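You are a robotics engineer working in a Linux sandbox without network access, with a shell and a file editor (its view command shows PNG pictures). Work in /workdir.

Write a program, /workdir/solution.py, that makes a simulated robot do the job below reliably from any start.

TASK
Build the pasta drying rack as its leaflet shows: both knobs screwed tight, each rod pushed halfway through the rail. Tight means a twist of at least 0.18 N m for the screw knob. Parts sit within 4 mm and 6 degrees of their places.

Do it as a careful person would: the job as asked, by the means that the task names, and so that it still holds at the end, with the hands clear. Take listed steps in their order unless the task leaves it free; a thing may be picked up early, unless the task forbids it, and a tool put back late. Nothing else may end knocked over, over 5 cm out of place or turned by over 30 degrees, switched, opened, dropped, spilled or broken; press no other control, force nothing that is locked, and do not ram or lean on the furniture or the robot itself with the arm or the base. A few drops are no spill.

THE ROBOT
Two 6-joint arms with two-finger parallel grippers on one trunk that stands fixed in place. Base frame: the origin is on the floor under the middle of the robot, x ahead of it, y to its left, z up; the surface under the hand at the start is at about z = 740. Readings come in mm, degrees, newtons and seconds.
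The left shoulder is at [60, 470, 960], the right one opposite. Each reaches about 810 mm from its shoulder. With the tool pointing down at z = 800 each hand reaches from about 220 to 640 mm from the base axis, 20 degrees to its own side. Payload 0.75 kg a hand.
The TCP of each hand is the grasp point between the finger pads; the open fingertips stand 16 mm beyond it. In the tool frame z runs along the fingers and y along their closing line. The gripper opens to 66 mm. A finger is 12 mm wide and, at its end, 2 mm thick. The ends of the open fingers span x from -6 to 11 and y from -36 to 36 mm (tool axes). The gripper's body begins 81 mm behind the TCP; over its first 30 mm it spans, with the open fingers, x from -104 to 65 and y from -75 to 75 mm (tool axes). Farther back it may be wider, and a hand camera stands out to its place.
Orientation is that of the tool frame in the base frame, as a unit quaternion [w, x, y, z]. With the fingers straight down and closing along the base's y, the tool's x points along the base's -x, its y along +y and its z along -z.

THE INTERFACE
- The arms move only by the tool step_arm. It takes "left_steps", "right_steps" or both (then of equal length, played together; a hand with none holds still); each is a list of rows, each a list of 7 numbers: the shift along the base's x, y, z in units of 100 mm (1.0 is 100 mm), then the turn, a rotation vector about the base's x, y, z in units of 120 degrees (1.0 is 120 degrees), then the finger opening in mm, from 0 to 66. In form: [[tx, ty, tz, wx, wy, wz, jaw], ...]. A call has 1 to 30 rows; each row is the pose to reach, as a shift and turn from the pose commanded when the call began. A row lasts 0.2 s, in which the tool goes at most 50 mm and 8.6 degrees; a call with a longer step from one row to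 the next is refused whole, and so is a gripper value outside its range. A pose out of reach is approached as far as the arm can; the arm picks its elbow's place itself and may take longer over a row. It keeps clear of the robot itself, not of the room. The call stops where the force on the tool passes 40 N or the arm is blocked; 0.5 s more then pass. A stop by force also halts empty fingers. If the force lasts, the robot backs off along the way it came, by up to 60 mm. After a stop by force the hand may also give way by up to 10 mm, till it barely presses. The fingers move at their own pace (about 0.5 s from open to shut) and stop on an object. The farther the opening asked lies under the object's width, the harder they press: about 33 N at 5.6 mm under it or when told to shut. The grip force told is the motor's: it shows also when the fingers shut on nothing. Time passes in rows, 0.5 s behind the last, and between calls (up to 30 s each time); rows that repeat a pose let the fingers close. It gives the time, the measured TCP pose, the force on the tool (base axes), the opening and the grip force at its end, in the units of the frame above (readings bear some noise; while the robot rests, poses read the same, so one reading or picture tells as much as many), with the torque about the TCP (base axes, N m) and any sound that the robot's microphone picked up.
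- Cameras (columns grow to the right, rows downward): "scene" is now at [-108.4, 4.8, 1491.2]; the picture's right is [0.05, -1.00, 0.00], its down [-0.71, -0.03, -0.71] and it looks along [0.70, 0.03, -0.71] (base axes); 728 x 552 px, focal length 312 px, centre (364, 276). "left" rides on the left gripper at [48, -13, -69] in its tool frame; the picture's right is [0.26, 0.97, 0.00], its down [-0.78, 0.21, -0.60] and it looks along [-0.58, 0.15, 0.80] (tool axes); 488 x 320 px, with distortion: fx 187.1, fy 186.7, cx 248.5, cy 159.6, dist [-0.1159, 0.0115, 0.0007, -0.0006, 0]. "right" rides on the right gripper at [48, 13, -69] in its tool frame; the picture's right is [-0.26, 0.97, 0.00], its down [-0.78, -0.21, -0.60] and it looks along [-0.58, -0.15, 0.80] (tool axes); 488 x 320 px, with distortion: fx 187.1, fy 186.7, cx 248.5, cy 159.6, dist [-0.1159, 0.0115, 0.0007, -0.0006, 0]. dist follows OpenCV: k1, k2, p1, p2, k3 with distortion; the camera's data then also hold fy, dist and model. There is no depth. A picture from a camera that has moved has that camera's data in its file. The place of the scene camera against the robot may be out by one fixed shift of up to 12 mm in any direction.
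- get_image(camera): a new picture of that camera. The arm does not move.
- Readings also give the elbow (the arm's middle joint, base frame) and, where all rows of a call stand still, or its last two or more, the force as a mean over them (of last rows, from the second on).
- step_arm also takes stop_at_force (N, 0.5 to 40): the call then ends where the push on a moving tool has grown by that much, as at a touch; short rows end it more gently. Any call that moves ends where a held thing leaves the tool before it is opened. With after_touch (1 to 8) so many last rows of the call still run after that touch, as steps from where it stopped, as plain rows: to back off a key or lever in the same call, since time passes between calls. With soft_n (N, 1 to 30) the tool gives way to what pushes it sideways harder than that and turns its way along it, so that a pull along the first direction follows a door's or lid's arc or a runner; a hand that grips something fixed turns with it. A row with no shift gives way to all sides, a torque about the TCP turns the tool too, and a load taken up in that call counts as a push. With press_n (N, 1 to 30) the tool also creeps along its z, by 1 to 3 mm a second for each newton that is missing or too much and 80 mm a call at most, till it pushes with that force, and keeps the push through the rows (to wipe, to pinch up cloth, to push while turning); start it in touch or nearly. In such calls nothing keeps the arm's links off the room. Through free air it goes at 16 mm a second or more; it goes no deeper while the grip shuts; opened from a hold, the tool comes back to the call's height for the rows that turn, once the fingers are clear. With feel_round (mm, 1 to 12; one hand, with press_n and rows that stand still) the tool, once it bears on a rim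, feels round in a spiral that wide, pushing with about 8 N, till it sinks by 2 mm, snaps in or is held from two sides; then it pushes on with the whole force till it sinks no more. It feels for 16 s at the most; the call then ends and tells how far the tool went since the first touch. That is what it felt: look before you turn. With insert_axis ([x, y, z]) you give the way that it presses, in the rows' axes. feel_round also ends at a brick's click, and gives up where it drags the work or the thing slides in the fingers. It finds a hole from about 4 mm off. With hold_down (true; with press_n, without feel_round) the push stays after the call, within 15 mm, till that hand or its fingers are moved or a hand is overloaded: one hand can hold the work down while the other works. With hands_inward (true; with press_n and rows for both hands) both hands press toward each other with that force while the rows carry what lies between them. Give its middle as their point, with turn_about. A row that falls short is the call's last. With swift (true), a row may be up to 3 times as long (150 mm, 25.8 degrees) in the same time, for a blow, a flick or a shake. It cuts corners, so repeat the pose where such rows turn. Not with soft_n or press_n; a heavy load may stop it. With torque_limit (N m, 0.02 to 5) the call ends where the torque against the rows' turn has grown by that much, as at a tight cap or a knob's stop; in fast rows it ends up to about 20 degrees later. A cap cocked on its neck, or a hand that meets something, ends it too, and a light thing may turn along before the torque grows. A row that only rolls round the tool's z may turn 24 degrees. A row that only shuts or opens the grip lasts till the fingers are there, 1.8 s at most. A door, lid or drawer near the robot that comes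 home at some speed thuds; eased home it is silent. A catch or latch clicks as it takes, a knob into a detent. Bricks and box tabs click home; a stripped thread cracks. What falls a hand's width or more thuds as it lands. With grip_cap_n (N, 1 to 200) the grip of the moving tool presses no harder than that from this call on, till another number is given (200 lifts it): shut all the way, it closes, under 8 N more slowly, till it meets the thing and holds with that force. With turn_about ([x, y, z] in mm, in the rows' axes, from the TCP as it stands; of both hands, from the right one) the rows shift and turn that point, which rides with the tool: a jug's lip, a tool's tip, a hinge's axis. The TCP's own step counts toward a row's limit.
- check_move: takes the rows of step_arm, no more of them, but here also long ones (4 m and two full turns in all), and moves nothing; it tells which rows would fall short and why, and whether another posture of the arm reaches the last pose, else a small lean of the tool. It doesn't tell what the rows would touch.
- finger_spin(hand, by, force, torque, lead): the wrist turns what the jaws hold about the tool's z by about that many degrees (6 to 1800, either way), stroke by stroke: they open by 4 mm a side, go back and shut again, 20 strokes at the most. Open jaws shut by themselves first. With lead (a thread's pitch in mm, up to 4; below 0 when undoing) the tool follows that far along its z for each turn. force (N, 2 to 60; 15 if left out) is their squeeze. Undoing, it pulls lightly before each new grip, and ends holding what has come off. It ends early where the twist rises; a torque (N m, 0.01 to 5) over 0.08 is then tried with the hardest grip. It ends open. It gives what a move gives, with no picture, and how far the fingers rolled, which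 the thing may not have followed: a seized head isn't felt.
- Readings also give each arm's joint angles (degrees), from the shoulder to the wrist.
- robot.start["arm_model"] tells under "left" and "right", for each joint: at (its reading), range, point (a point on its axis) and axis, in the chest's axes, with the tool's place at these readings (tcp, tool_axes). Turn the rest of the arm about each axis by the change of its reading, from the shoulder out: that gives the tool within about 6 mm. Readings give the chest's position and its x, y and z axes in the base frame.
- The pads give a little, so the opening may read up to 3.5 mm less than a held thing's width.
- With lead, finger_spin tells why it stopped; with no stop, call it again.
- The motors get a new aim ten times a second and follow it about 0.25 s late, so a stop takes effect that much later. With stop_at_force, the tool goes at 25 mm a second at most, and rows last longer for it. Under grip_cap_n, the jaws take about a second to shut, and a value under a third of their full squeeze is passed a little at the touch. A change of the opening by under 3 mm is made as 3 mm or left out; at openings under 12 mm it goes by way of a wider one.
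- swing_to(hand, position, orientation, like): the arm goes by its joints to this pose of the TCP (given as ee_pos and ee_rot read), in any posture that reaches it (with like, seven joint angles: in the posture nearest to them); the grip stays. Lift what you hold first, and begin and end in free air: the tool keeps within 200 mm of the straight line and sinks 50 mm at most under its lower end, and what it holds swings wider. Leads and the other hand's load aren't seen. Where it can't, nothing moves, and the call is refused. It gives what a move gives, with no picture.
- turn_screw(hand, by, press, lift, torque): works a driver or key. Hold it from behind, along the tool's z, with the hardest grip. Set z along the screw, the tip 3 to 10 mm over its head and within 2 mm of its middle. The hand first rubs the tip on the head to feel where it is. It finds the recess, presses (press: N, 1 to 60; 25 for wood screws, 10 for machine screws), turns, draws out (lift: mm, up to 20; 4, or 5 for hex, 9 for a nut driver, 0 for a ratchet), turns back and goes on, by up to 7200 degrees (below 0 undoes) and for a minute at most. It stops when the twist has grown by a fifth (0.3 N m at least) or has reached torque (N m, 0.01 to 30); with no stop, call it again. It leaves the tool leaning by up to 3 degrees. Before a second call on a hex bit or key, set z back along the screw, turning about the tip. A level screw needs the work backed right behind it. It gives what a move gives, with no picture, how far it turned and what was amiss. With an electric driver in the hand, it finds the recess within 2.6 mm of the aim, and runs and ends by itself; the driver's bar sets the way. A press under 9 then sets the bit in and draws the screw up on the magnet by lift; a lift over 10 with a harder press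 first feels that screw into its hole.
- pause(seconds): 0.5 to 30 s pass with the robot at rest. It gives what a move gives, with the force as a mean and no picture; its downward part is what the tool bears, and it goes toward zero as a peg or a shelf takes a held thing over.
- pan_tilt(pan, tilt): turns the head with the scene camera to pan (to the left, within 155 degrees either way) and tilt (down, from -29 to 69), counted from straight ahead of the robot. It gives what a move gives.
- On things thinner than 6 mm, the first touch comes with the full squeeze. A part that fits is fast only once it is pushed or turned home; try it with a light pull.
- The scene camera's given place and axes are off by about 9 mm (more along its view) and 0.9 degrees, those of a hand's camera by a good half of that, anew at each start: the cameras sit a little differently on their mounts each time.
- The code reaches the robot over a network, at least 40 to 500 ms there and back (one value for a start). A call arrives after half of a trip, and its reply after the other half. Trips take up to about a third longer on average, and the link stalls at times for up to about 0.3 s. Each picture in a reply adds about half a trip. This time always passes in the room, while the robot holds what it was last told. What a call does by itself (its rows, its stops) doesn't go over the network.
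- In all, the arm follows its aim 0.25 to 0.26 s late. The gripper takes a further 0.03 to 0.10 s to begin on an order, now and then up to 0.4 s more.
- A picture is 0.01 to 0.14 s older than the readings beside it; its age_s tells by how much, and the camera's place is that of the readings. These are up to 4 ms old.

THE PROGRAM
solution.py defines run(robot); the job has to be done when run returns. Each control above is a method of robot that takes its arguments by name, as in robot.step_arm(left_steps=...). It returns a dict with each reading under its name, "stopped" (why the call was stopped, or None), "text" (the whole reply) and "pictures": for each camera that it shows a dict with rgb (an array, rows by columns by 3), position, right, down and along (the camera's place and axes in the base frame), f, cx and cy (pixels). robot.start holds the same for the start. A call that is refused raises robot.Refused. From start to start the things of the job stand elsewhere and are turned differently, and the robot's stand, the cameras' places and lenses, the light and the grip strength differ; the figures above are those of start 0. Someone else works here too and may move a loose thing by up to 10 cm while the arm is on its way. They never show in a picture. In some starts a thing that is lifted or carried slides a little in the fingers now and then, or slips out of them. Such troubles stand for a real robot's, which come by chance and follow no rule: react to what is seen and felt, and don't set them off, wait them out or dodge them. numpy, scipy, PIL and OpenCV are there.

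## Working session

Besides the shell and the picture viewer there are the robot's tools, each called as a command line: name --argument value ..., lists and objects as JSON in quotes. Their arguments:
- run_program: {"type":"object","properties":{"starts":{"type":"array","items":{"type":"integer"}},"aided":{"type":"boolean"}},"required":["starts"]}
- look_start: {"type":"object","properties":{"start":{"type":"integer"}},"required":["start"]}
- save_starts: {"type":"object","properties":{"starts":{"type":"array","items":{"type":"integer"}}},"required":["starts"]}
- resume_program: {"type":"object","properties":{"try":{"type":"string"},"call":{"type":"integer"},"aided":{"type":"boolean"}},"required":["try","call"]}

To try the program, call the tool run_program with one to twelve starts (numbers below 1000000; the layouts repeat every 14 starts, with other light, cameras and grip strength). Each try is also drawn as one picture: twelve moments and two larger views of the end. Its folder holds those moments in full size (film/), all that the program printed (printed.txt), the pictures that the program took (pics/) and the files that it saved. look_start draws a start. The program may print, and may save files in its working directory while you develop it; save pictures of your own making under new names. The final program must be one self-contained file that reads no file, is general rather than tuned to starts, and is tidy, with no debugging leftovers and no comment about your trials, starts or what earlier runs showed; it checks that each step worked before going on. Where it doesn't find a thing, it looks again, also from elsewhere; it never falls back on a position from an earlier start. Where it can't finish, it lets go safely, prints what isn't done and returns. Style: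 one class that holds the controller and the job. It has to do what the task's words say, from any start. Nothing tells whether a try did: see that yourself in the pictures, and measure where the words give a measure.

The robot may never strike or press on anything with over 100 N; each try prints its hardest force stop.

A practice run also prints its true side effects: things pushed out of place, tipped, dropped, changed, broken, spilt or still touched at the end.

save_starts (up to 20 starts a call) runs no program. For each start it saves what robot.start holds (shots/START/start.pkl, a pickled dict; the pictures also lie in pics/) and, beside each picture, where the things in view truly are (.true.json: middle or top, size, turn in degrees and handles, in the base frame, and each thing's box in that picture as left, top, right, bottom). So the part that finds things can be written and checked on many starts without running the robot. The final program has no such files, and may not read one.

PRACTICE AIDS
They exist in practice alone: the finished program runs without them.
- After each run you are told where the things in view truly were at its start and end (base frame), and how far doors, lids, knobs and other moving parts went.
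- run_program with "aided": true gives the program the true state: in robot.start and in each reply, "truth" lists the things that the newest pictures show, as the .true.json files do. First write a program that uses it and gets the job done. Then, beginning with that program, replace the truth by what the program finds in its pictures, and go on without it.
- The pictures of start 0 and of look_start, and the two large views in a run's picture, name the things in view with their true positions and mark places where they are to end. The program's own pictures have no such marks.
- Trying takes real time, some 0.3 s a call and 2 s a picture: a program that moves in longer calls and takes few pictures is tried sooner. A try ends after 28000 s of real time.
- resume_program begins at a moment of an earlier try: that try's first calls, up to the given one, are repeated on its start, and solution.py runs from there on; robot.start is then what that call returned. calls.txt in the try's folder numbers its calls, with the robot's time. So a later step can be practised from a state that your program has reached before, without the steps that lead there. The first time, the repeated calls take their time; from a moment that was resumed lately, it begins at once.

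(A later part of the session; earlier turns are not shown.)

```bash
cd /workdir; cat src/g_build.py src/z_run.py
```

```text
    # ------------------------------------------------------------ putting parts together

    def offset(self, name):
        """How far a part is from its seat, as a twist in the seat's frame."""
        seat = self.seats[name]
        return twist(inv(self.where(seat.host) @ seat.T) @ self.where(name))

    def left(self, name):
        """How far a part still has to go along its way."""
        return -self.offset(name)[:3] @ self.seats[name].way

    def shortfall(self, name):
        """How far a part is from home; a rod can also have gone too far."""
        return abs(self.left(name)) if name.startswith("rod") else self.left(name)

    def scatter(self, name, covariance=None):
        """How uncertain a part's tips are against its seat: across its way, and along it."""
        seat = self.seats[name]
        if covariance is None:
            covariance = self.doubt(name, seat.host)
        tips = np.array([(A @ covariance @ A.T)[:3, :3] for tip in seat.tips for A in [adjoint(pose(-tip))]])
        along = tips @ seat.way @ seat.way
        return np.sqrt([(np.trace(tips, axis1=1, axis2=2) - along).max(), along.max()])

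    def observe(self, name):
        """Posts the free hand where its camera tells most about how a held part meets its seat."""
        seat, hand, T = self.seats[name], self.nodes[name].parent, self.where(name)
        poses = [self.aim_at(name, left) for left in np.linspace(0, seat.depth + 30, 3)]
        claimed = self.reach(hand, np.array(poses + [poses[0] @ pose(-50 * Z)]))
        known = inv(self.doubt(name, seat.host))
        shown = {n: (self.nodes[n].kind, self.where(n), self.surroundings(n)) for n in [name] + seat.guides}

        def information(view, n):
            weight, J = self.contour(view, *shown[n])[3:]
            pull = J.T @ weight / 0.4**2
            A = (J.T * weight) @ J / 0.4**2 - np.outer(pull, pull) / (weight.sum() / 0.4**2 + 16)
            to_part = adjoint(inv(shown[n][1]) @ T)
            return to_part.T @ self.temper(view, A, len(J)) @ A @ to_part * (len(J) > 20) + 1e-4 * np.eye(6)

        def worth(view):
            noise = inv(information(view, name)) + inv(sum(information(view, n) for n in seat.guides))
            across, along = self.scatter(name, inv(known + inv(noise)))
            return -np.hypot(across, along) - 0.015 * view.effort

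        mouth = carry(self.where(seat.host) @ seat.T @ pose(-seat.depth * seat.way), seat.tips)
        points = np.vstack([mouth, carry(T, seat.tips)])
        self.visit(OTHER[hand], self.viewpoints(OTHER[hand], points, (120, 260), (10, 70), 25, claimed[~np.isnan(claimed[:, 0])]), worth)

    def aim_at(self, name, left):
        """The tool pose that brings the held part so far short of its seat.

        Once the part has entered, the seat guides it, and only a slip along its way counts.
        """
        seat, grip = self.seats[name], self.nodes[name].T
        if seat.entered is not None:
            grip = seat.entered @ pose((inv(seat.entered) @ grip)[:3, 3] @ seat.way * seat.way)
        return self.where(seat.host) @ seat.T @ pose(-left * seat.way) @ inv(grip)

    def measure(self, name, limits=np.inf):
        """How far a held part is seen to be short of its seat, looking from new sides till it is so certain."""
        hand = self.nodes[name].parent
        seen = self.check_grip(name, [hand, OTHER[hand]])
        for _ in range(2):
            if not seen.intersection(self.seats[name].guides) or (self.scatter(name) > limits).any():
                self.observe(name)
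                seen |= self.check_grip(name, [OTHER[hand]])
        log("   offset", self.offset(name), "sd", self.scatter(name).round(2).tolist())
        return self.left(name)

    def advance(self, name, left, pace, push=None, limits=np.inf):
        """Moves the held part to so far short of its seat; returns how far short it is seen to be."""
        self.glide(self.nodes[name].parent, self.aim_at(name, left), pace, push)
        return self.measure(name, limits)

    def back_out(self, name):
        """Draws a held part straight back till it is clear of its seat."""
        seat, hand = self.seats[name], self.nodes[name].parent
        way = self.where(seat.host)[:3, :3] @ seat.T[:3, :3] @ seat.way
        self.glide(hand, pose((self.left(name) - seat.depth - 25) * way) @ self.where(hand), 6, 0 * Z)
        seat.entered = None

    def insert(self, plan, **seat):
        """Fetches a part and slides it into a seat.

        The seat is a pose T on a host. The part gets there along a way (in its own frame), by a
        depth, with its tips ahead; the guides are the parts that show where it has to go in.
        """
        name, hand, depth = plan.name, plan.hand, seat["depth"]
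        seat = self.seats[name] = SimpleNamespace(hold=plan.hold, entered=None, **seat)
        self.fetch(plan)
        self.travel(hand, self.reach(hand, self.aim_at(name, depth + 30)))
        self.check_grip(name, [hand])
        for attempt in range(9):
            if attempt % 2 == 0:
                self.observe(name)
            self.advance(name, depth + 16, 10, limits=(0.8, 1.5))
            self.advance(name, depth + 5, 6)
            grip = self.nodes[name].T
            if self.advance(name, depth - 7, 3, 0 * Z) < depth - 2.7:
                seat.entered = grip
                if self.slide(name) if name.startswith("rod") else self.push_home(name):
                    return self.release(name)
            self.back_out(name)
        raise Setback(f"the {name} does not go in")

    def push_home(self, name):
        """Pushes the held part the rest of its way; tells whether it got there."""
        return any(self.advance(name, -beyond, 5, 0 * Z) < 2 for beyond in (4, 8, 12))

    def slide(self, name):
        """Slides a rod along in a light grip, which slips before the rod can jam and tip the rack.

        Tells whether the rod is far enough in to stay.
        """
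        node, seat = self.nodes[name], self.seats[name]
        self.set_jaw(node.parent, 0, LIGHT_GRIP)
        for _ in range(10):
            left = self.left(name)
            if abs(left) < 1.2 or np.linalg.norm((inv(seat.entered) @ node.T)[:3, 3]) > 14:
                break
            step = np.clip(left + 0.5 * np.sign(left), -35, 35)
            self.P[node.slot, node.slot] += np.diag(np.square([0.5 + 0.06 * abs(step), 0, 0, 0, 0, 0]))
            self.advance(name, left - step, 6, 0 * Z, (np.inf, 1 if abs(left) < 35 else 3))
        if self.left(name) < seat.depth - 25:
            return True
        self.set_jaw(node.parent, 0)
        return False

    def release(self, name):
        """Lets go of a part that is in its seat, and sees how it stays there."""
        seat, node = self.seats[name], self.nodes[name]
        hand, seat.entered = node.parent, None
        self.glide(hand, self.where(hand), 5, 0 * Z)
        self.add(name, seat.host, self.relative(name, seat.host)[0], np.r_[1 + np.abs(seat.way), 1, 1, 1], node.kind)
        if node.kind == "post":
            # Its foot stands on the socket's floor, which no picture shows.
            self.fuse(name, seat.host, seat.T, np.diag([2, 2, 100, 0, 0, 0]), np.zeros(6))
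        self.let_go(hand, seat.hold.opening, 50)
        if not any([self.look(camera, self.landmarks(name)).fits[name].seen for camera in (hand, OTHER[hand])]):
            self.suspects.add(name)
            raise Setback(f"the {name} did not stay in its place")
        log("   final", self.offset(name), self.scatter(name))

    def reseat(self, name):
        """Takes a part that sits short of its seat, or beyond it, and slides it there."""
        seat = self.seats[name]
        plan = self.choose(name, HANDS, seat.hold, (self.where(seat.host) @ seat.T)[None], 0 * Z)
        if plan is None:
            raise Setback(f"the {name} is out of place and out of reach")
        self.grasp(plan)
        seat.entered = inv(self.where(plan.hand)) @ self.where(seat.host) @ seat.T @ pose(-self.left(name) * seat.way)
        self.observe(name)
        if not (self.slide(name) if name.startswith("rod") else self.push_home(name)):
            self.back_out(name)
            raise Setback(f"the {name} does not go home")
        self.release(name)

    def set_post(self):
        taken = [np.sign(self.seats[n].T[0, 3]) for n in self.mounted("post")]
        seats = np.concatenate([pose((s * SOCKET_X, 0, SOCKET_FLOOR)) @ turns(Z, 4) for s in (-1, 1) if s not in taken])
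        places, depth = self.where("base 1") @ seats, COLLAR_TOP - SOCKET_FLOOR
        plan = cheapest(self.choose(n, HANDS, SHAPES["post"].holds[0], places, (depth + 30) * Z, -places[:, 1, 3] / 100)
                        for n in self.loose("post"))
        if plan is None:
            name = min(self.loose("post"), key=lambda n: self.within_reach(["right"], self.where(n)[None])[0])
            return self.relocate(name, lambda places: self.within_reach(["right"], places))
        self.insert(plan, host="base 1", T=seats[plan.place], way=-Z, depth=depth,
                    tips=lattice((-13, 13), (-13, 13), [0]), guides=["base 1"])

    def set_rail(self):
        a, b = sorted((carry(self.nodes[n].T, STUD_TOP * Z[None])[0] for n in self.parts("post")), key=lambda p: p[0])
        middle = [*(a + b)[:2] / 2, SOCKET_FLOOR + POST_HEIGHT + RAIL_HEIGHT / 2]
        seats = pose(middle, np.arctan2(b[1] - a[1], b[0] - a[0]) / DEG * Z) @ turns(Z, 2)
        depth = STUD_TOP - POST_HEIGHT
        plan = self.choose("rail 1", HANDS, SHAPES["rail"].holds[0], self.where("base 1") @ seats, (depth + 30) * Z)
        if plan is None:
            return self.relocate("rail 1", lambda places: self.within_reach(["right"], places))
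        self.insert(plan, host="base 1", T=seats[plan.place], way=-Z, depth=depth,
                    tips=lattice((-SOCKET_X, SOCKET_X), [0], [-RAIL_HEIGHT / 2]), guides=self.parts("post"))

    def set_knob(self):
        """Puts a knob on a free stud, as far as it goes without turning."""
        taken = [self.nodes[n].parent for n in self.mounted("knob")]
        seats = [(n, pose((KNOB_SEAT + THREAD) * Z) @ T) for n in self.parts("post") if n not in taken for T in turns(Z, 12)]
        places, depth = np.array([self.where(n) @ T for n, T in seats]), STUD_TOP - KNOB_SEAT - THREAD
        plan = cheapest(self.choose(n, HANDS, SHAPES["knob"].holds[0], places, (depth + 30) * Z) for n in self.loose("knob"))
        if plan is None:
            return self.relocate(self.loose("knob")[0], lambda places: self.within_reach(HANDS, places))
        host, T = seats[plan.place]
        self.insert(plan, host=host, T=T, way=-Z, depth=depth, tips=np.zeros((1, 3)), guides=[host, "rail 1"])

    def tighten(self, name):
        """Screws a knob down in long strokes of the wrist, then twists it till the fingers slip."""
        hold, host = SHAPES["knob"].holds[0], self.nodes[name].parent
        upright = hold.grips[hold.grips[:, 2, 2] < -0.999]
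        height = np.clip(self.nodes[name].T[2, 3] - KNOB_SEAT, 0, THREAD)

        def goal(grip, above=0):
            return self.where(host) @ pose((KNOB_SEAT + height + above) * Z) @ grip

        hand = min(HANDS, key=lambda h: self.strain(h, goal(upright), 44, [name]).min())
        wound = np.abs(self.reach(hand, goal(upright, 40))[:, 5] - SIDE[hand] * STROKE / 2)
        grip = upright[np.nan_to_num(wound, nan=999).argmin()]
        self.go_home(OTHER[hand])
        self.jaw[hand] = hold.opening
        self.travel(hand, self.reach(hand, goal(grip, 40)))
        self.sight(hand, name, 0.5)
        self.glide(hand, goal(grip, 20))
        self.glide(hand, goal(grip), 6)
        snug = False
        for _ in range(14):
            self.settle(hand, goal(grip), (1.2, 1.2, 2))
            self.set_jaw(hand, 0)
            if not self.grips(hand, hold):
                break
            if snug:
                torque = max(self.roll(hand, 12, 4) for _ in range(2))
                log("   torque", torque, self.opening[hand], twist(inv(goal(grip)) @ self.where(hand)))
                if torque > TIGHT:
                    self.tight.add(name)
                    break
            else:
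                snug = self.roll(hand, STROKE, torque_limit=0.2) > 0.15 or self.reply["stopped"]
                height = 0 if snug else max(height - STROKE / 360, 0)
                log("   stroke", self.reply["time"], self.reply[hand + "_wrist_torque"], self.opening[hand], twist(inv(goal(grip)) @ self.where(hand)))
            if self.reply["stopped"]:
                self.regain(hand)
            self.set_jaw(hand, 44)
            self.roll(hand, twist(inv(self.where(hand)) @ goal(grip) @ about(Z, STROKE / 2))[5] - STROKE / 2)
        self.add(name, host, pose((KNOB_SEAT + height) * Z), [0.3, 0.3, 2, 0.3, 0.3, 0.1], "knob")
        self.let_go(hand, hold.opening, 50)
        self.sight(hand, name, 0.5)
        log("   final", twist(self.nodes[name].T))
        if name not in self.tight:
            raise Setback(f"the {name} does not get tight")

    def set_rod(self):
        """Pushes a rod halfway through the rail, filling the holes from right to left."""
        rail, depth, rolls = self.where("rail 1"), ROD_HALF + 13, np.arange(-15, 16, 5)
        front = about(Z, -90 * np.sign(rail[1, 0]))
        taken = [round((inv(front) @ self.seats[n].T)[1, 3] / HOLE_PITCH) for n in self.mounted("rod")]
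        hole = min(k for k in range(-3, 4) if k not in taken)
        seats, plans = front @ pose(hole * HOLE_PITCH * Y) @ about(X, rolls), []
        for name in self.loose("rod"):
            for hold, flip in zip(SHAPES["rod"].holds, turns(Z, 2)):
                plans.append(self.choose(name, ["left"], hold, rail @ seats @ flip, -(depth + 30) * (rail @ front)[:3, 0],
                                         0.3 * (rolls / 15)**2 + self.where(name)[1, 3] / 60))
                if plans[-1]:
                    plans[-1].flip = flip
        plan = cheapest(plans)
        if plan is None:
            return self.relocate(self.loose("rod")[0], lambda places: self.within_reach(["left"], places) + 4 * places[:, 1, 0]**2)
        self.insert(plan, host="rail 1", T=seats[plan.place] @ plan.flip, way=plan.flip[:3, 0], depth=depth,
                    tips=carry(plan.flip, ROD_HALF * X[None]), guides=["rail 1"])

    # ------------------------------------------------------------ the job

    def withdraw(self, hand):
        """Gets a hand out of whatever it was at, puts down what it holds, and takes it home."""
        self.regain(hand)
        held = [n for n in self.parts() if self.nodes[n].parent == hand]
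        seat = self.seats.get(held[0]) if held else None
        if seat and seat.entered is not None and self.left(held[0]) < max(seat.depth - 25, 8):
            self.suspects.update(held)
            self.release(held[0])
        elif held and self.opening[hand] > 2.5:
            self.set_jaw(hand, 0)
            if seat and np.linalg.norm(self.offset(held[0])[:3]) < seat.depth + 20:
                self.back_out(held[0])
            self.put_down(held[0])
        elif self.clearance(hand, self.q[hand], self.obstacles(hand)) < 25 or self.jaw[hand] == 0:
            self.forget(held)
            self.let_go(hand, min(self.opening[hand] + 14, OPEN) if self.jaw[hand] == 0 else self.jaw[hand], 50)
        self.jaw[hand] = OPEN
        self.go_home(hand)

    def recover(self):
        for hand in sorted(HANDS, key=lambda h: self.jaw[h] == 0):
            self.withdraw(hand)
        self.scan()

    def verify(self):
        """Looks the finished rack over from both sides."""
        for name in self.mounted("rod"):
            slot = self.nodes[name].slot
            self.P[slot.start, slot.start] += 9
        views = self.inspect(self.parts())
        self.suspects = {n for n in self.mounted() if not any(view.fits[n].seen for view in views) or self.scatter(n)[1] > 1.5}
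        log("   verify", {n: np.r_[self.offset(n), self.scatter(n)].round(1).tolist() for n in self.mounted()}, self.suspects)
        self.prune(views)

    def next_step(self):
        """What there is to do next, by the leaflet's order; None when the rack is built."""
        if "base 1" in self.parts() and np.any(np.array(gap(self.bench, self.where("base 1"))) > [25, 8]):
            return self.move_base
        for name in self.mounted():
            if name.startswith("knob") and name not in self.tight:
                return lambda: self.tighten(name)
            if self.shortfall(name) > 2.5:
                return lambda: self.reseat(name)
        for kind, step in (("post", self.set_post), ("rail", self.set_rail), ("knob", self.set_knob), ("rod", self.set_rod)):
            if len(self.mounted(kind)) < SHAPES[kind].count:
                return step if self.loose(kind) and "base 1" in self.parts() else self.scan
        return None

    def unfinished(self):
        missing = [f"{shape.count - len(self.mounted(kind))} {kind}(s) not mounted" for kind, shape in SHAPES.items()
                   if kind != "base" and len(self.mounted(kind)) < shape.count]
        return (missing + [f"{n} not tight" for n in self.mounted("knob") if n not in self.tight]
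                + [f"{n} out of place" for n in self.mounted() if self.shortfall(n) > 2.5])

    def run(self):
        self.wake_up()
        self.work(self.scan)

    def work(self, step):
        setbacks = 0
        while setbacks < 16 and self.reply["time"] < PATIENCE:
            try:
                mounted = len(self.mounted())
                step()
                self.unrest *= len(self.mounted()) <= mounted
                checked, step = step == self.verify, self.next_step()
                if step is None and checked:
                    break
                step = step or self.verify
            except (Setback, self.robot.Refused) as trouble:
                log("SETBACK", trouble)
                print("Setback:", trouble)
                step, setbacks, self.unrest = self.recover, setbacks + 1, self.unrest + 0.7
        for hand in HANDS:
            try:
                self.withdraw(hand)
            except (Setback, self.robot.Refused) as trouble:
                print("Setback:", trouble)
        print("Not done: " + ", ".join(self.unfinished()) if self.unfinished() else "The rack is built.")


def run(robot):
    PastaRack(robot).run()
```

```bash
cd /workdir; cat dev/harness.py dev/build.py dev/resume.py dev/off.py dev/sm.sh dev/lg.sh dev/ed.py; cat dev/v.py
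```

```text
# ================= dev harness
import pickle as _pk, time as _time, base64 as _b64, traceback as _tb, copy as _copy
np.set_printoptions(suppress=True,linewidth=250,precision=1)
_REAL=6000
_LOG=open('log.txt','w')
def log(*a):
    print(*a,file=_LOG); _LOG.flush()
class _Robot:
    def __init__(s,r): s.r=r; s.n=_CALL0; s.start=r.start; s.Refused=r.Refused; s.truth=None; s.said=set(); s.t0=_time.time()
    def __getattr__(s,k):
        f=getattr(s.r,k)
        def g(**kw):
            if _time.time()-s.t0>_REAL or _time.process_time()>500 or s.n-_CALL0>1500: raise RuntimeError('dev time guard')
            s.n+=1; r=f(**kw)
            if k=='get_image': s.pic=r['pictures'][kw['camera']]; s.truth=r.get('truth')
            else:
                odd=[l for l in r['text'].split('\n') if not l.startswith(('time','left_','right_','chest','head','left joints','right joints'))]
                new=[l for l in odd if l not in s.said or 'so far' not in l]; s.said|=set(odd)
                if new: log(f'   #{s.n} {k} TEXT',new)
            return r
        return g
_SKIP=('robot','photos','moves')
class Dev(PastaRack):
    def state(s): return _pk.dumps({k:({a:b for a,b in v.items() if a not in('pictures','truth')} if k=='reply' else v) for k,v in s.__dict__.items() if k not in _SKIP})
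    def mark(s,tag):
        log(f'== CHECKPOINT {tag} call {s.robot.n} t={s.reply["time"]}'); open(f'ck_{s.robot.n}.pkl','wb').write(s.state())
    def photo(s,camera):
        st=s.state(); v=super().photo(camera); v.camera=camera; v.n=s.robot.n
        pic=dict(s.robot.pic); pic['rgb']=cv2.imencode('.png',pic['rgb'])[1]
        _pk.dump(dict(camera=camera,state=st,pic=pic,truth=s.robot.truth),open(f'ph_{v.n:03d}.pkl','wb')); return v
    def track(s,view,names,play):
        before={n:s.where(n) for n in names}; T0=view.T
        r=super().track(view,names,play); _pk.dump((view.T,view.balls,r),open(f'fit_{view.n:03d}.pkl','wb'))
        log(f' #{view.n} look {view.camera} dcam',twist(inv(T0)@view.T),' '.join(f"{n.replace(' ','')}:{x.matched}/{x.shown}{'w%d'%(100*x.wrong) if x.wrong>.05 else ''}{('M' if x.moved else '') if x.seen else '!'}"+(f"({gap(before[n],s.where(n))[0]:.1f}mm,{gap(before[n],s.where(n))[1]:.1f}d)" if gap(before[n],s.where(n))[0]>.9 or gap(before[n],s.where(n))[1]>.9 and n[0]!='k' else '') for n,x in r.items() if x.shown and (x.seen or x.shown>14)))
        return r
    def drive(s,hand,path,*a,**k):
        q0=s.q[hand]; t0=s.reply['time']; r=super().drive(hand,path,*a,**k); q=s.q[hand]
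        e=s.where(hand)[:3,3]-s.true_links(hand,path[-1])[6,:3,3]
        s.moves.append((hand,q0,path[-1],q,joint_angles(hand,s.aim[hand]),s.heading[hand].copy(),k.get('push',a[1] if len(a)>1 else None) is None,np.r_[s.reply[hand+'_wrist_force'],s.reply[hand+'_wrist_torque']]))
        log(f' #{s.robot.n} drive {hand} t={s.reply["time"]} ({s.reply["time"]-t0:.1f}) at',s.where(hand)[:3,3],'err',e,'dq',q-path[-1],'F',s.reply[hand+'_wrist_force'],'w',s.opening[hand],'' if r else 'STOPPED')
        return r
    def search(s,kind,views,count,lies):
        t=_time.time(); r=super().search(kind,views,count,lies); log(f' search {kind} {len(r)}/{count} in {_time.time()-t:.1f}s',*[twist(T)[[0,1,2,5]] for T in r]); return r
def _wrap(name):
    f=getattr(PastaRack,name)
    def g(s,*a,**k):
        s.mark(name+' '+' '.join(x for x in a if isinstance(x,str))); return f(s,*a,**k)
    setattr(Dev,name,g)
for _n in _MARKS:
    if hasattr(PastaRack,_n): _wrap(_n)
def run(robot):
    t=_time.time(); r=_Robot(robot)
    if _STATE:
        d=Dev.__new__(Dev); d.__dict__.update(_pk.loads(_b64.b64decode(_STATE))); d.robot=r
    else: d=Dev(r)
    d.moves=[]
    try: _main(d)
    except Exception: log(_tb.format_exc()); print(_tb.format_exc()[-600:])
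    d.mark('end'); _pk.dump(d.moves,open('moves.pkl','wb'))
    for n in d.parts(): log(n,twist(d.where(n)))
    print('real',round(_time.time()-t),'cpu',round(_time.process_time()))
# build.py [exp.py] [checkpoint.pkl]  -> solution.py with dev harness;  build.py final -> clean
import sys,glob,base64,os,re
R=os.path.dirname(os.path.abspath(__file__))+'/..'
src=''.join(open(f).read() for f in sorted(glob.glob(R+'/src/[a-z]_*.py')))
if sys.argv[1:]!=['final']:
    exp=[a for a in sys.argv[1:] if a.endswith('.py')]; ck=[a for a in sys.argv[1:] if a.endswith('.pkl')]
    src+=f"\n_STATE={base64.b64encode(open(ck[0],'rb').read()) if ck else None!r}\n_CALL0={int(re.findall(r'ck_(\d+)',ck[0])[0]) if ck else 0}\n_MARKS='scan move_base set_post set_rail set_knob set_rod tighten reseat relocate recover verify'.split()\n"
    src+=open(R+'/dev/harness.py').read()+(open(exp[0]).read() if exp else '\ndef _main(d): d.run()\n')
open(R+'/solution.py','w').write(src); compile(src,'s','exec')
def _main(d): d.work(lambda: None)
# offline helpers
import pickle, json, glob, time, os
D=os.path.dirname(os.path.abspath(__file__))
exec(''.join(open(f).read() for f in sorted(glob.glob(D+'/../src/[a-z]_*.py'))))
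np.set_printoptions(suppress=True,linewidth=220,precision=2)
class Fake:
    def __init__(s,start): s.start=start
    def get_image(s,camera): return {'pictures':{camera:s.pic}}
def start_of(s): return pickle.load(open(f'{D}/../shots/{s}/start.pkl','rb'))
KIND={'slate base':'base','square post':'post','drilled rail':'rail','screw knob':'knob','drying rod':'rod'}
def truth_parts(things):
    out=[]
    for t in things:
        k=KIND.get(t['name'])
        if not k: continue
        c=t['centre']; z={'rail':752,'rod':758}.get(k,740)
        out.append((k,pose([c[0],c[1],z],[0,0,t['yaw']+(90 if k=='rod' else 0)])))
    return out
def truth_of(s): return truth_parts(json.load(open(f'{D}/../shots/{s%14}/pics/000_scene.true.json'))['things'])
def overlay(view,res,z=2,balls=False):
    im=np.clip(view.image*200,0,255).astype(np.uint8); im=cv2.resize(im,None,fx=z,fy=z,interpolation=cv2.INTER_CUBIC)
    for f in res.values():
        if not f.shown: continue
        for uv,g,b in zip(f.uv,f.good,getattr(f,'bad',~f.good)): cv2.circle(im,tuple(int(v) for v in (uv+.5)*z),1,((0,255,0) if getattr(f,'seen',1) else (0,200,255)) if g else (255,0,0) if b else (255,255,0),-1)
    if balls:
        P=carry(inv(view.T),view.balls[:,:3])
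        for p,r in zip(P,view.balls[:,3]):
            if p[2]<=r*.5: continue
            u=unit(p); a=unit(np.cross(u,[0,1,0.01])); b=np.cross(u,a); d=np.linalg.norm(p)
            if d<=r: continue
            t=np.linspace(0,2*np.pi,40)[:,None]; c=u*np.sqrt(d*d-r*r)+r*(np.cos(t)*a+np.sin(t)*b)
            ok=c[:,2]>.3*np.linalg.norm(c,axis=1)
            if ok.sum()>2: cv2.polylines(im,[((project(view.lens,c[ok])+.5)*z).astype(np.int32)],False,(0,150,255),1)
    return im
def grid(ims,cols,path):
    from PIL import Image
    h=max(i.shape[0] for i in ims);w=max(i.shape[1] for i in ims)
    W=np.zeros((h*((len(ims)+cols-1)//cols),w*cols,3),np.uint8)
    for k,i in enumerate(ims): W[k//cols*h:k//cols*h+i.shape[0],k%cols*w:k%cols*w+i.shape[1]]=i
    Image.fromarray(W).save(path)
def world(s):
    c=PastaRack(Fake(start_of(s)))
    for h in HANDS: c.q[h]=HOME.copy()
    cnt={}
    for k,T in truth_of(s):
        cnt[k]=cnt.get(k,0)+1; c.add(f'{k} {cnt[k]}',None,T,[.5]*6,k)
    c.place_rest()
    return c
def load_state(path):
    c=PastaRack.__new__(PastaRack); c.__dict__.update(pickle.load(open(path,'rb'))); return c
def rd(run,s): return f'{D}/../runs/{run:03d}_start{s}'
def load_photo(run,s,n):
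    """controller state just before the photo, and the view"""
    p=pickle.load(open(f'{rd(run,s)}/ph_{n:03d}.pkl','rb')); c=PastaRack.__new__(PastaRack); c.__dict__.update(pickle.loads(p['state']))
    c.robot=Fake(None); pic=dict(p['pic']); pic['rgb']=cv2.imdecode(pic['rgb'],1); c.robot.pic=pic
    if p['camera'] in HANDS:
        if not hasattr(c.lens[p['camera']],'mount'): c.lens[p['camera']].mount=inv(tool_pose(p['camera'],c.q[p['camera']]))@camera_pose(pic)
    v=c.photo(p['camera']); v.camera=p['camera']; v.truth=p['truth']; v.rgb=pic['rgb']; return c,v
def photos(run,s): return sorted(int(f[-7:-4]) for f in glob.glob(rd(run,s)+'/ph_*.pkl'))
def scatter(series,title,w=320,h=300):
    im=np.full((h,w,3),255,np.uint8); xs=np.concatenate([s[0] for s in series]); ys=np.concatenate([s[1] for s in series])
    (x0,x1),(y0,y1)=np.percentile(xs,[0,100])+[-1e-6,1e-6],np.percentile(ys,[0.5,99.5])+[-1e-6,1e-6]
    fx=lambda x:int(35+(x-x0)/(x1-x0)*(w-45)); fy=lambda y:int(h-20-(y-y0)/(y1-y0)*(h-45))
    for lo,hi,ax in ((x0,x1,0),(y0,y1,1)):
        st=min(s for s in (.01,.02,.05,.1,.2,.5,1,2,5,10,20,50,100,200,1e9) if (hi-lo)/s<7)
        for t in np.arange(np.ceil(lo/st)*st,hi,st):
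            if ax: cv2.line(im,(35,fy(t)),(w,fy(t)),(210,)*3); cv2.putText(im,f'{t:.3g}' if abs(t)>1e-9 else '0',(0,fy(t)+4),0,.38,(0,0,0))
            else: cv2.line(im,(fx(t),20),(fx(t),h-20),(210,)*3); cv2.putText(im,f'{t:.3g}' if abs(t)>1e-9 else '0',(fx(t)-10,h-5),0,.38,(0,0,0))
    for x,y,c in series:
        for a,b in zip(x,y): cv2.circle(im,(fx(a),fy(b)),2,c,-1)
    cv2.putText(im,title,(60,14),0,.45,(0,0,0)); return im
def scan_views(run,st,first=0):
    """state at the end of the overview that starts after call `first`, and its views"""
    V=[]; started=False
    for n in photos(run,st):
        if n<=first: continue
        c,v=load_photo(run,st,n); f=f'{rd(run,st)}/fit_{n:03d}.pkl'
        if v.camera=='scene' and not started: started=True; continue
        if not started: continue
        v.fits=c.track(v,c.parts(),{}); v.n=n
        if pickle.load(open(f,'rb'))[2]: V.append(v)
        if v.camera=='scene': return c,V
def err_to_truth(c,st,kind,T):
    tr=truth_of(st); shift=c.where('base 1')[:2,3]-tr[0][1][:2,3]
    return min(np.linalg.norm(t[:2,3]+shift-T[:2,3]) for k,t in tr if k==kind)
#!/bin/bash
# sm.sh run : one line per start
for d in /workdir/runs/$(printf %03d $1)_start*; do
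echo "## ${d##*start}: $(grep -a 'CHECKPOINT\|SETBACK\|Error' $d/log.txt | sed 's/== CHECKPOINT //; s/ call /#/; s/ t=.*//; s/set_//; s/SETBACK/!!/; s/  */ /g; s/ #/#/; s/move_base/mb/; s/tighten knob ./ti/; s/relocate/reloc/' | tr '\n' ' ') t=$(grep -a 'CHECKPOINT end' $d/log.txt | sed 's/.*t=//')"
done
#!/bin/bash
# lg.sh run start from_call [to_call]
f=/workdir/runs/$(printf %03d $1)_start$2/log.txt
awk -v a=${3:-0} -v b=${4:-99999} '{ if (match($0,/#[0-9]+/)) n=substr($0,RSTART+1,RLENGTH-1)+0; if (n>=a && n<=b) print }' $f | grep -v '^\(rod\|post\|rail\|knob\|base\) [0-9] \[' | grep -v '^    \|^  File' | sed 's/  */ /g; s/\[ /[/g; s/ \]/]/g; s/-0\. /0 /g; s/\. / /g; s/\.\]/]/g'
def sub(f,a,b):
    f='/workdir/src/'+[x for x in __import__('os').listdir('/workdir/src') if x.startswith(f)][0]
    s=open(f).read(); assert s.count(a)==1,(f,a,s.count(a)); open(f,'w').write(s.replace(a,b))
# v.py cols zoom run:start:n[,n..] ...   -> m.png (logged fits)
import sys
from off import *
ims=[]
for a in sys.argv[3:]:
    r,s,ns=a.split(':')
    for n in ns.split(','):
        c,v=load_photo(int(r),int(s),int(n)); f=f'{rd(int(r),int(s))}/fit_{int(n):03d}.pkl'
        res=pickle.load(open(f,'rb'))[2] if os.path.exists(f) else {}
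        im=overlay(v,res,int(sys.argv[2])); cv2.putText(im,f'{s}:{n}',(5,20),0,.6,(255,0,0),2); ims.append(im)
grid(ims,int(sys.argv[1]),D+'/m.png')
```

```bash
cd /workdir; dev/sm.sh 23; grep -a "TEXT" runs/02[0-3]_*/log.txt | sed 's/[0-9]\+/N/g' | sed 's/.*TEXT//' | cut -c1-260 | sort | uniq -c | sort -rn | head -40
```

```text
## 100: scan#5 mb#40 reloc knob 1#40 mb#58 mb#73 mb#86 mb#100 post#100 post#132 rail#166 knob#199 ti#230 knob#290 ti#326 rod#382 rod#456 rod#503 rod#546 rod#591 rod#636 rod#681 reseat rod 2#724 verify#740 reseat rod 1#756 reseat rod 5#771 verify#794 reseat rod 1#810 verify#828 reseat rod 7#844 verify#859 end#877  t=1599.0
## 101: scan#5 mb#37 reloc knob 1#37 mb#58 mb#72 mb#85 post#85 post#130 rail#161 knob#197 ti#234 knob#290 !! the right arm does not reach recover#300 scan#312 knob#331 ti#364 rod#419 rod#461 rod#507 rod#554 rod#597 rod#638 rod#680 verify#722 end#740  t=1061.1
## 102: scan#5 mb#40 mb#53 mb#67 mb#81 post#81 post#113 reloc post 2#113 post#131 rail#166 knob#222 ti#253 knob#308 ti#345 !! the left arm found no free way recover#348 !! the left arm found no free way home recover#352 !! the left arm found no free way home recover#357 !! the left arm found no free way home recover#363 !! the left arm found no free way home recover#369 !! the left arm found no free way home recover#371 !! the left arm found no free way home recover#373 !! the left arm found no free way home recover#375 !! the left arm found no free way home recover#377 !! the left arm found no free way home recover#379 !! the left arm found no free way home recover#381 !! the left arm found no free way home recover#383 !! the left arm found no free way home recover#385 !! the left arm found no free way home recover#387 !! the left arm found no free way home recover#389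 !! the left arm found no free way home end#394  t=700.1
## 103: scan#5 mb#38 mb#51 mb#65 mb#78 mb#92 post#92 post#123 rail#154 knob#186 ti#222 knob#276 ti#310 rod#365 !! the rod 4 is not where it was recover#367 scan#370 rod#397 rod#456 rod#502 rod#547 rod#590 rod#633 rod#692 verify#737 reseat rod 6#752 verify#768 end#785  t=1180.7
## 104: scan#5 mb#98 mb#112 mb#125 post#125 post#157 reloc post 2#157 post#175 rail#211 !! the rail 1 has slipped out recover#221 scan#228 rail#251 knob#283 ti#319 knob#371 ti#404 rod#457 rod#504 rod#603 rod#650 rod#717 rod#770 !! the rod 4 did not stay in its place recover#861 !! the right arm found no free way home recover#866 !! the right arm found no free way home recover#870 !! the right arm found no free way home recover#874 !! the right arm found no free way home recover#878 !! the right arm found no free way home recover#882 !! the right arm found no free way home recover#886 scan#889 scan#1046 mb#1162 scan#1162 !! the right arm found no free way home recover#1264 scan#1268 mb#1378 !! the left arm found no free way recover#1380 scan#1384 end#1492  t=3069.1
## 105: scan#5 mb#40 mb#53 post#53 post#86 reloc post 2#86 post#105 rail#137 knob#171 ti#204 knob#261 !! the hand missed the knob 1 recover#289 scan#296 mb#400 mb#413 post#413 reloc post 1#413 !! the post 1 is out of reach recover#413 scan#416 post#530 reloc post 1#530 !! the post 1 is out of reach recover#530 scan#532  if _time.time()-s.t0>_REAL or _time.process_time()>500 or s.n-_CALL0>1500: raise RuntimeError('dev time guard') RuntimeError: dev time guard end#608  t=1451.0
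## 106: scan#5 mb#40 reloc knob 2#40 mb#58 reloc knob 1#58 mb#76 mb#89 !! the base 1 is not where it was recover#93 scan#103 mb#122 mb#135 mb#148 post#148 post#180 rail#243 knob#275 ti#312 knob#367 ti#399 rod#458 rod#505 !! the rod 2 has slipped out recover#515 scan#523 reseat rod 1#547 rod#562 rod#608 rod#651 rod#692 rod#734 rod#778 verify#822 reseat rod 2#837 reseat rod 4#852 verify#867 end#894  t=1361.1
## 107: scan#5 mb#40 !! the base 1 is not where it was recover#44 scan#50 mb#69 mb#82 mb#98 post#98 reloc post 1#98 !! the post 1 has slipped out recover#108 scan#115 post#138 reloc post 1#138 post#156 post#197 reloc post 2#197 post#215 rail#246 knob#278 ti#312 knob#364 ti#401 rod#457 rod#512 rod#559 rod#600 rod#644 rod#689 rod#732 reloc rod 7#732 !! the rod 7 is out of reach recover#732 scan#736 reseat rod 6#760 rod#778 verify#823 end#841  t=1479.2
## 108: scan#5 mb#37 reloc knob 2#37 mb#57 mb#70 !! the base 1 is not where it was recover#74 scan#81 mb#99 mb#112 mb#126 mb#140 post#140 post#184 rail#220 knob#256 ti#287 knob#342 ti#380 rod#439 rod#484 rod#526 rod#579 rod#624 rod#672 rod#725 verify#769 end#787  t=1080.6
## 109: scan#5 mb#42 mb#55 mb#68 post#68 post#101 rail#132 knob#169 ti#202 knob#272 ti#305 rod#359 rod#403 rod#448 rod#490 rod#537 rod#580 rod#622 !! the rod 2 does not go in recover#790 !! the left arm found no free way recover#797 !! it found no way there; nothing moved recover#807 !! it found no way there; nothing moved recover#809 !! it found no way there; nothing moved recover#811 !! it found no way there; nothing moved recover#813 !! it found no way there; nothing moved recover#815 !! it found no way there; nothing moved recover#817 !! it found no way there; nothing moved recover#819 !! it found no way there; nothing moved recover#821 !! it found no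 way there; nothing moved recover#824 !! it found no way there; nothing moved recover#826 !! it found no way there; nothing moved recover#828 !! it found no way there; nothing moved recover#830 !! it found no way there; nothing moved recover#832 !! it found no way there; nothing moved end#837  t=1393.5
## 110: scan#5 mb#39 mb#52 !! the base 1 is not where it was recover#56 scan#63 mb#81 mb#95 mb#108 post#108 post#161 rail#196 knob#248 ti#281 knob#333 ti#366 rod#424 rod#469 rod#512 rod#563 rod#609 rod#661 rod#704 verify#765 reseat rod 2#782 reseat rod 6#797 verify#815 end#834  t=1184.3
## 111: scan#5 mb#39 reloc knob 1#39 mb#58 mb#71 mb#85 mb#101 mb#114 post#114 !! the post 1 is not where it was recover#117 scan#121 post#145 !! the post 1 has slipped out recover#155 scan#161 post#185 reloc post 1#185 !! the post 1 is out of reach recover#185 scan#187 post#221 ValueError: zero-size array to reduction operation minimum which has no identity end#257  t=548.0
    191  ['right hand out of reach, approached as far as the arm can: row N (row N: joint N at its end (N is at the shoulder); short by N.N mm and N.N degrees)']
     51  ['right hand out of reach, approached as far as the arm can: row N (row N: the arm is stretched; short by N.N mm and N.N degrees)']
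     48  ["right hand out of reach, approached as far as the arm can: row N (row N: the arm would meet the robot's body; short by N.N mm and N.N degrees)"]
     42  ['right hand out of reach, approached as far as the arm can: row N (row N: joint N, N at its end (N is at the shoulder); short by N.N mm and N.N degrees)']
     18  ['stops so far: N, the hardest at N N', 'stopped in row N (left hand): the force on the tool passed its limit at N N (the readings are from after the stop); the commanded pose is now the measured one']
     18  ['stopped in row N (right hand): the torque grew by the amount asked; the commanded pose is now the measured one']
     17  ['stopped in row N (left hand): the torque grew by the amount asked; the commanded pose is now the measured one']
     14  ["left hand out of reach, approached as far as the arm can: row N (row N: the arm would meet the robot's body; short by N.N mm and N.N degrees)"]
     12  ['left hand out of reach, approached as far as the arm can: row N (row N: joint N at its end (N is at the shoulder); short by N.N mm and N.N degrees)']
      8  ['left hand out of reach, approached as far as the arm can: row N (row N: the arm is stretched; short by N.N mm and N.N degrees)']
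      7  ["right hand out of reach, approached as far as the arm can: row N (row N: the arm can't take that pose from this posture; short by N.N mm and N.N degrees)"]
      6  ['stops so far: N, the hardest at N N', 'stopped in row N (right hand): the arm was blocked; the commanded pose is now the measured one']
      5  ['stops so far: N, the hardest at N N', 'stopped in row N (right hand): the force on the tool passed its limit at N N (the readings are from after the stop); the commanded pose is now the measured one']
      3  ['stops so far: N, the hardest at N N', 'stopped (right hand): the force on the tool passed its limit at N N (the readings are from after the stop); the commanded pose is now the measured one']
      3  ['stopped in row N (right hand): the held thing left the tool; the commanded pose is now the measured one']
      3  ['right hand out of reach, approached as far as the arm can: row N (row N: joint N, N, N at its end (N is at the shoulder); short by N.N mm and N.N degrees)']
      2  ['the left upper arm leant on something, up to N N']
      1  ['the left upper arm leant on something, up to N N', 'stops so far: N, the hardest at N N', 'stopped (left hand): the arm was blocked (upper arm on something outside); the commanded pose is now the measured one']
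      1  ['the left upper arm leant on something, up to N N', 'hardest press of base, trunk or arm so far: N N', 'stops so far: N, the hardest at N N', 'stopped in row N (left hand): the arm was blocked (upper arm on something outside); the commanded pose is now the m
      1  ['the left upper arm leant on something, up to N N', 'hardest press of base, trunk or arm so far: N N', 'stops so far: N, the hardest at N N', 'stopped (left hand): the arm was blocked (upper arm on something outside); the commanded pose is now the measured o
      1  ['stops so far: N, the hardest at N N', 'stopped in row N (left hand): the arm was blocked; the commanded pose is now the measured one']
      1  ['stops so far: N, the hardest at N N', 'stopped in row N (left hand): the arm was blocked (hand on something outside); the commanded pose is now the measured one']
      1  ['stops so far: N', 'stopped in row N (right hand): the arm was blocked; the commanded pose is now the measured one']
      1  ['stopped in row N (left hand): the held thing left the tool; the commanded pose is now the measured one']
      1  ['stopped (left hand): the held thing left the tool; the commanded pose is now the measured one']
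      1  ['left hand out of reach, approached as far as the arm can: row N (row N: the arm is stretched; short by N.N mm and N.N degrees)', 'the left forearm leant on something, up to N N', 'stops so far: N', 'stopped in row N (left hand): the arm was blocked; the com
      1  ['heard: thud, thud, thud']
      1  ["right hand out of reach, approached as far as the arm can: row N (row N: the arm would meet the robot's body; short by N.N mm and N.N degrees)", 'stops so far: N, the hardest at N N', 'stopped in row N (right hand): the force on the tool passed its limit at
      1  ["left hand out of reach, approached as far as the arm can: row N (row N: the arm would meet the robot's body; short by N.N mm and N.N degrees)", 'stops so far: N, the hardest at N N', 'stopped in row N (left hand): the force on the tool passed its limit at N
      1  ["left hand out of reach, approached as far as the arm can: row N (row N: the arm can't take that pose from this posture; short by N.N mm and N.N degrees)"]
```

```bash
cd /workdir; for f in runs/02[0-3]_*/log.txt; do grep -a -m2 -A1 "out of reach" $f | grep -a -v SETBACK | cut -c1-330 | sed "s|^|$(dirname $f | cut -c6-) |"; done
```

```text
020_start23 == CHECKPOINT recover  call 330 t=465.8
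020_start23 --
020_start23 == CHECKPOINT recover  call 348 t=497.5
021_start32    #2 step_arm TEXT ['right hand out of reach, approached as far as the arm can: row 4 (row 4: the arm is stretched; short by 19.0 mm and 0.0 degrees)']
021_start32 == CHECKPOINT scan  call 5 t=8.9
021_start35    #2 step_arm TEXT ['right hand out of reach, approached as far as the arm can: row 2 (row 2: the arm is stretched; short by 22.0 mm and 0.0 degrees)']
021_start35 == CHECKPOINT scan  call 5 t=7.7
022_start23 == CHECKPOINT recover  call 458 t=738.2
022_start23 --
022_start23    #586 step_arm TEXT ["right hand out of reach, approached as far as the arm can: row 13 (row 13: the arm would meet the robot's body; short by 1.0 mm and 3.0 degrees)"]
022_start23  #586 drive right t=1025.1 (3.8) at [  87.7 -371.   945.3] err [ 19.7 -32.3   1.6] dq [-47.2  -1.7  -9.1  21.4   0.4 -46.1] F [-0.5, 0.4, 3.5] w 66.1 
022_start27    #2670 step_arm TEXT ["right hand out of reach, approached as far as the arm can: row 3 (row 3: the arm would meet the robot's body; short by 17.0 mm and 6.0 degrees)"]
022_start27  #2670 drive right t=8112.0 (1.7) at [ 100.8 -355.3  999. ] err [-9.3  5.4 20.4] dq [-13.9   5.8  -7.4   1.4  -4.7 -10.7] F [-3.3, 4.7, 0.8] w 65.8 
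022_start27 --
022_start27    #2830 step_arm TEXT ["right hand out of reach, approached as far as the arm can: row 16 (row 16: the arm would meet the robot's body; short by 10.0 mm and 8.0 degrees)"]
022_start27  #2830 drive right t=8597.9 (4.4) at [ 102.7 -323.5  922.5] err [-4.2  2.8  7.6] dq [-8.   0.7 -5.7  5.2  0.3 -4.7] F [-3.4, 5.6, -0.5] w 65.8 
023_start102    #322 step_arm TEXT ["left hand out of reach, approached as far as the arm can: row 17 (row 17: the arm would meet the robot's body; short by 6.0 mm and 4.0 degrees)"]
023_start102  #322 drive left t=564.7 (6.2) at [190.8 467.1 953.7] err [-57.8 291.1 -28.7] dq [-20.   -4.9  24.9  34.9  19.3  -2.3] F [0.4, -2.1, 2.5] w 65.5 
023_start102 --
023_start102    #326 step_arm TEXT ["left hand out of reach, approached as far as the arm can: row 1 (row 1: the arm would meet the robot's body; short by 37.0 mm and 8.0 degrees)"]
023_start102  #326 drive left t=569.1 (3.0) at [190.5 468.3 954. ] err [-61.3 279.8 -33.9] dq [-18.6   5.5   6.9  57.9  30.7 -42.3] F [0.1, -0.9, 2.2] w 65.5 
023_start104    #2 step_arm TEXT ['right hand out of reach, approached as far as the arm can: row 3 (row 3: the arm is stretched; short by 8.0 mm and 0.0 degrees)']
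023_start104 == CHECKPOINT scan  call 5 t=9.0
023_start104 --
023_start104    #524 step_arm TEXT ["right hand out of reach, approached as far as the arm can: row 12 (row 12: the arm would meet the robot's body; short by 33.0 mm and 6.0 degrees)"]
023_start104  #525 drive right t=1147.7 (9.7) at [   3.8 -244.4  930.3] err [-239.7 -110.6    1.5] dq [  4.9  -3.2 -29.3 150.3  28.6 -92. ] F [-0.4, -7.2, 0.4] w 66.0 
023_start105    #2 step_arm TEXT ['right hand out of reach, approached as far as the arm can: row 1 (row 1: the arm is stretched; short by 28.0 mm and 0.0 degrees)']
023_start105 == CHECKPOINT scan  call 5 t=6.6
023_start105 --
023_start105    #205 step_arm TEXT ["right hand out of reach, approached as far as the arm can: row 10 (row 10: the arm would meet the robot's body; short by 22.0 mm and 1.0 degrees)"]
023_start105    #206 step_arm TEXT ["right hand out of reach, approached as far as the arm can: row 1 (row 1: the arm would meet the robot's body; short by 19.0 mm and 5.0 degrees)"]
023_start107 == CHECKPOINT recover  call 732 t=1264.8
023_start109    #634 step_arm TEXT ["left hand out of reach, approached as far as the arm can: row 7 (row 7: the arm can't take that pose from this posture; short by 9.0 mm and 1.0 degrees)"]
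023_start109  #635 drive left t=891.2 (12.5) at [  44.2  461.3 1439. ] err [-148.2  300.   509.5] dq [-35.3 -65.8 -40.6   1.9  17.5 -49.8] F [2.6, -2.6, -3.7] w 10.5 
023_start109 --
023_start109    #638 step_arm TEXT ['left hand out of reach, approached as far as the arm can: row 6 (row 6: the arm is stretched; short by 14.0 mm and 2.0 degrees)', 'the left forearm leant on something, up to 18 N', 'stops so far: 1', 'stopped in row 7 (left hand): the arm was blocked; the commanded pose is now the measured one']
023_start109  #639 drive left t=896.6 (2.9) at [ -20.7  582.3 1633.3] err [-226.6  422.7  703.3] dq [-15.5 -40.1 -98.8  -3.1  16.  -68.5] F [-2.2, 2.7, 1.7] w 10.5 STOPPED
023_start111 == CHECKPOINT recover  call 185 t=388.1
```

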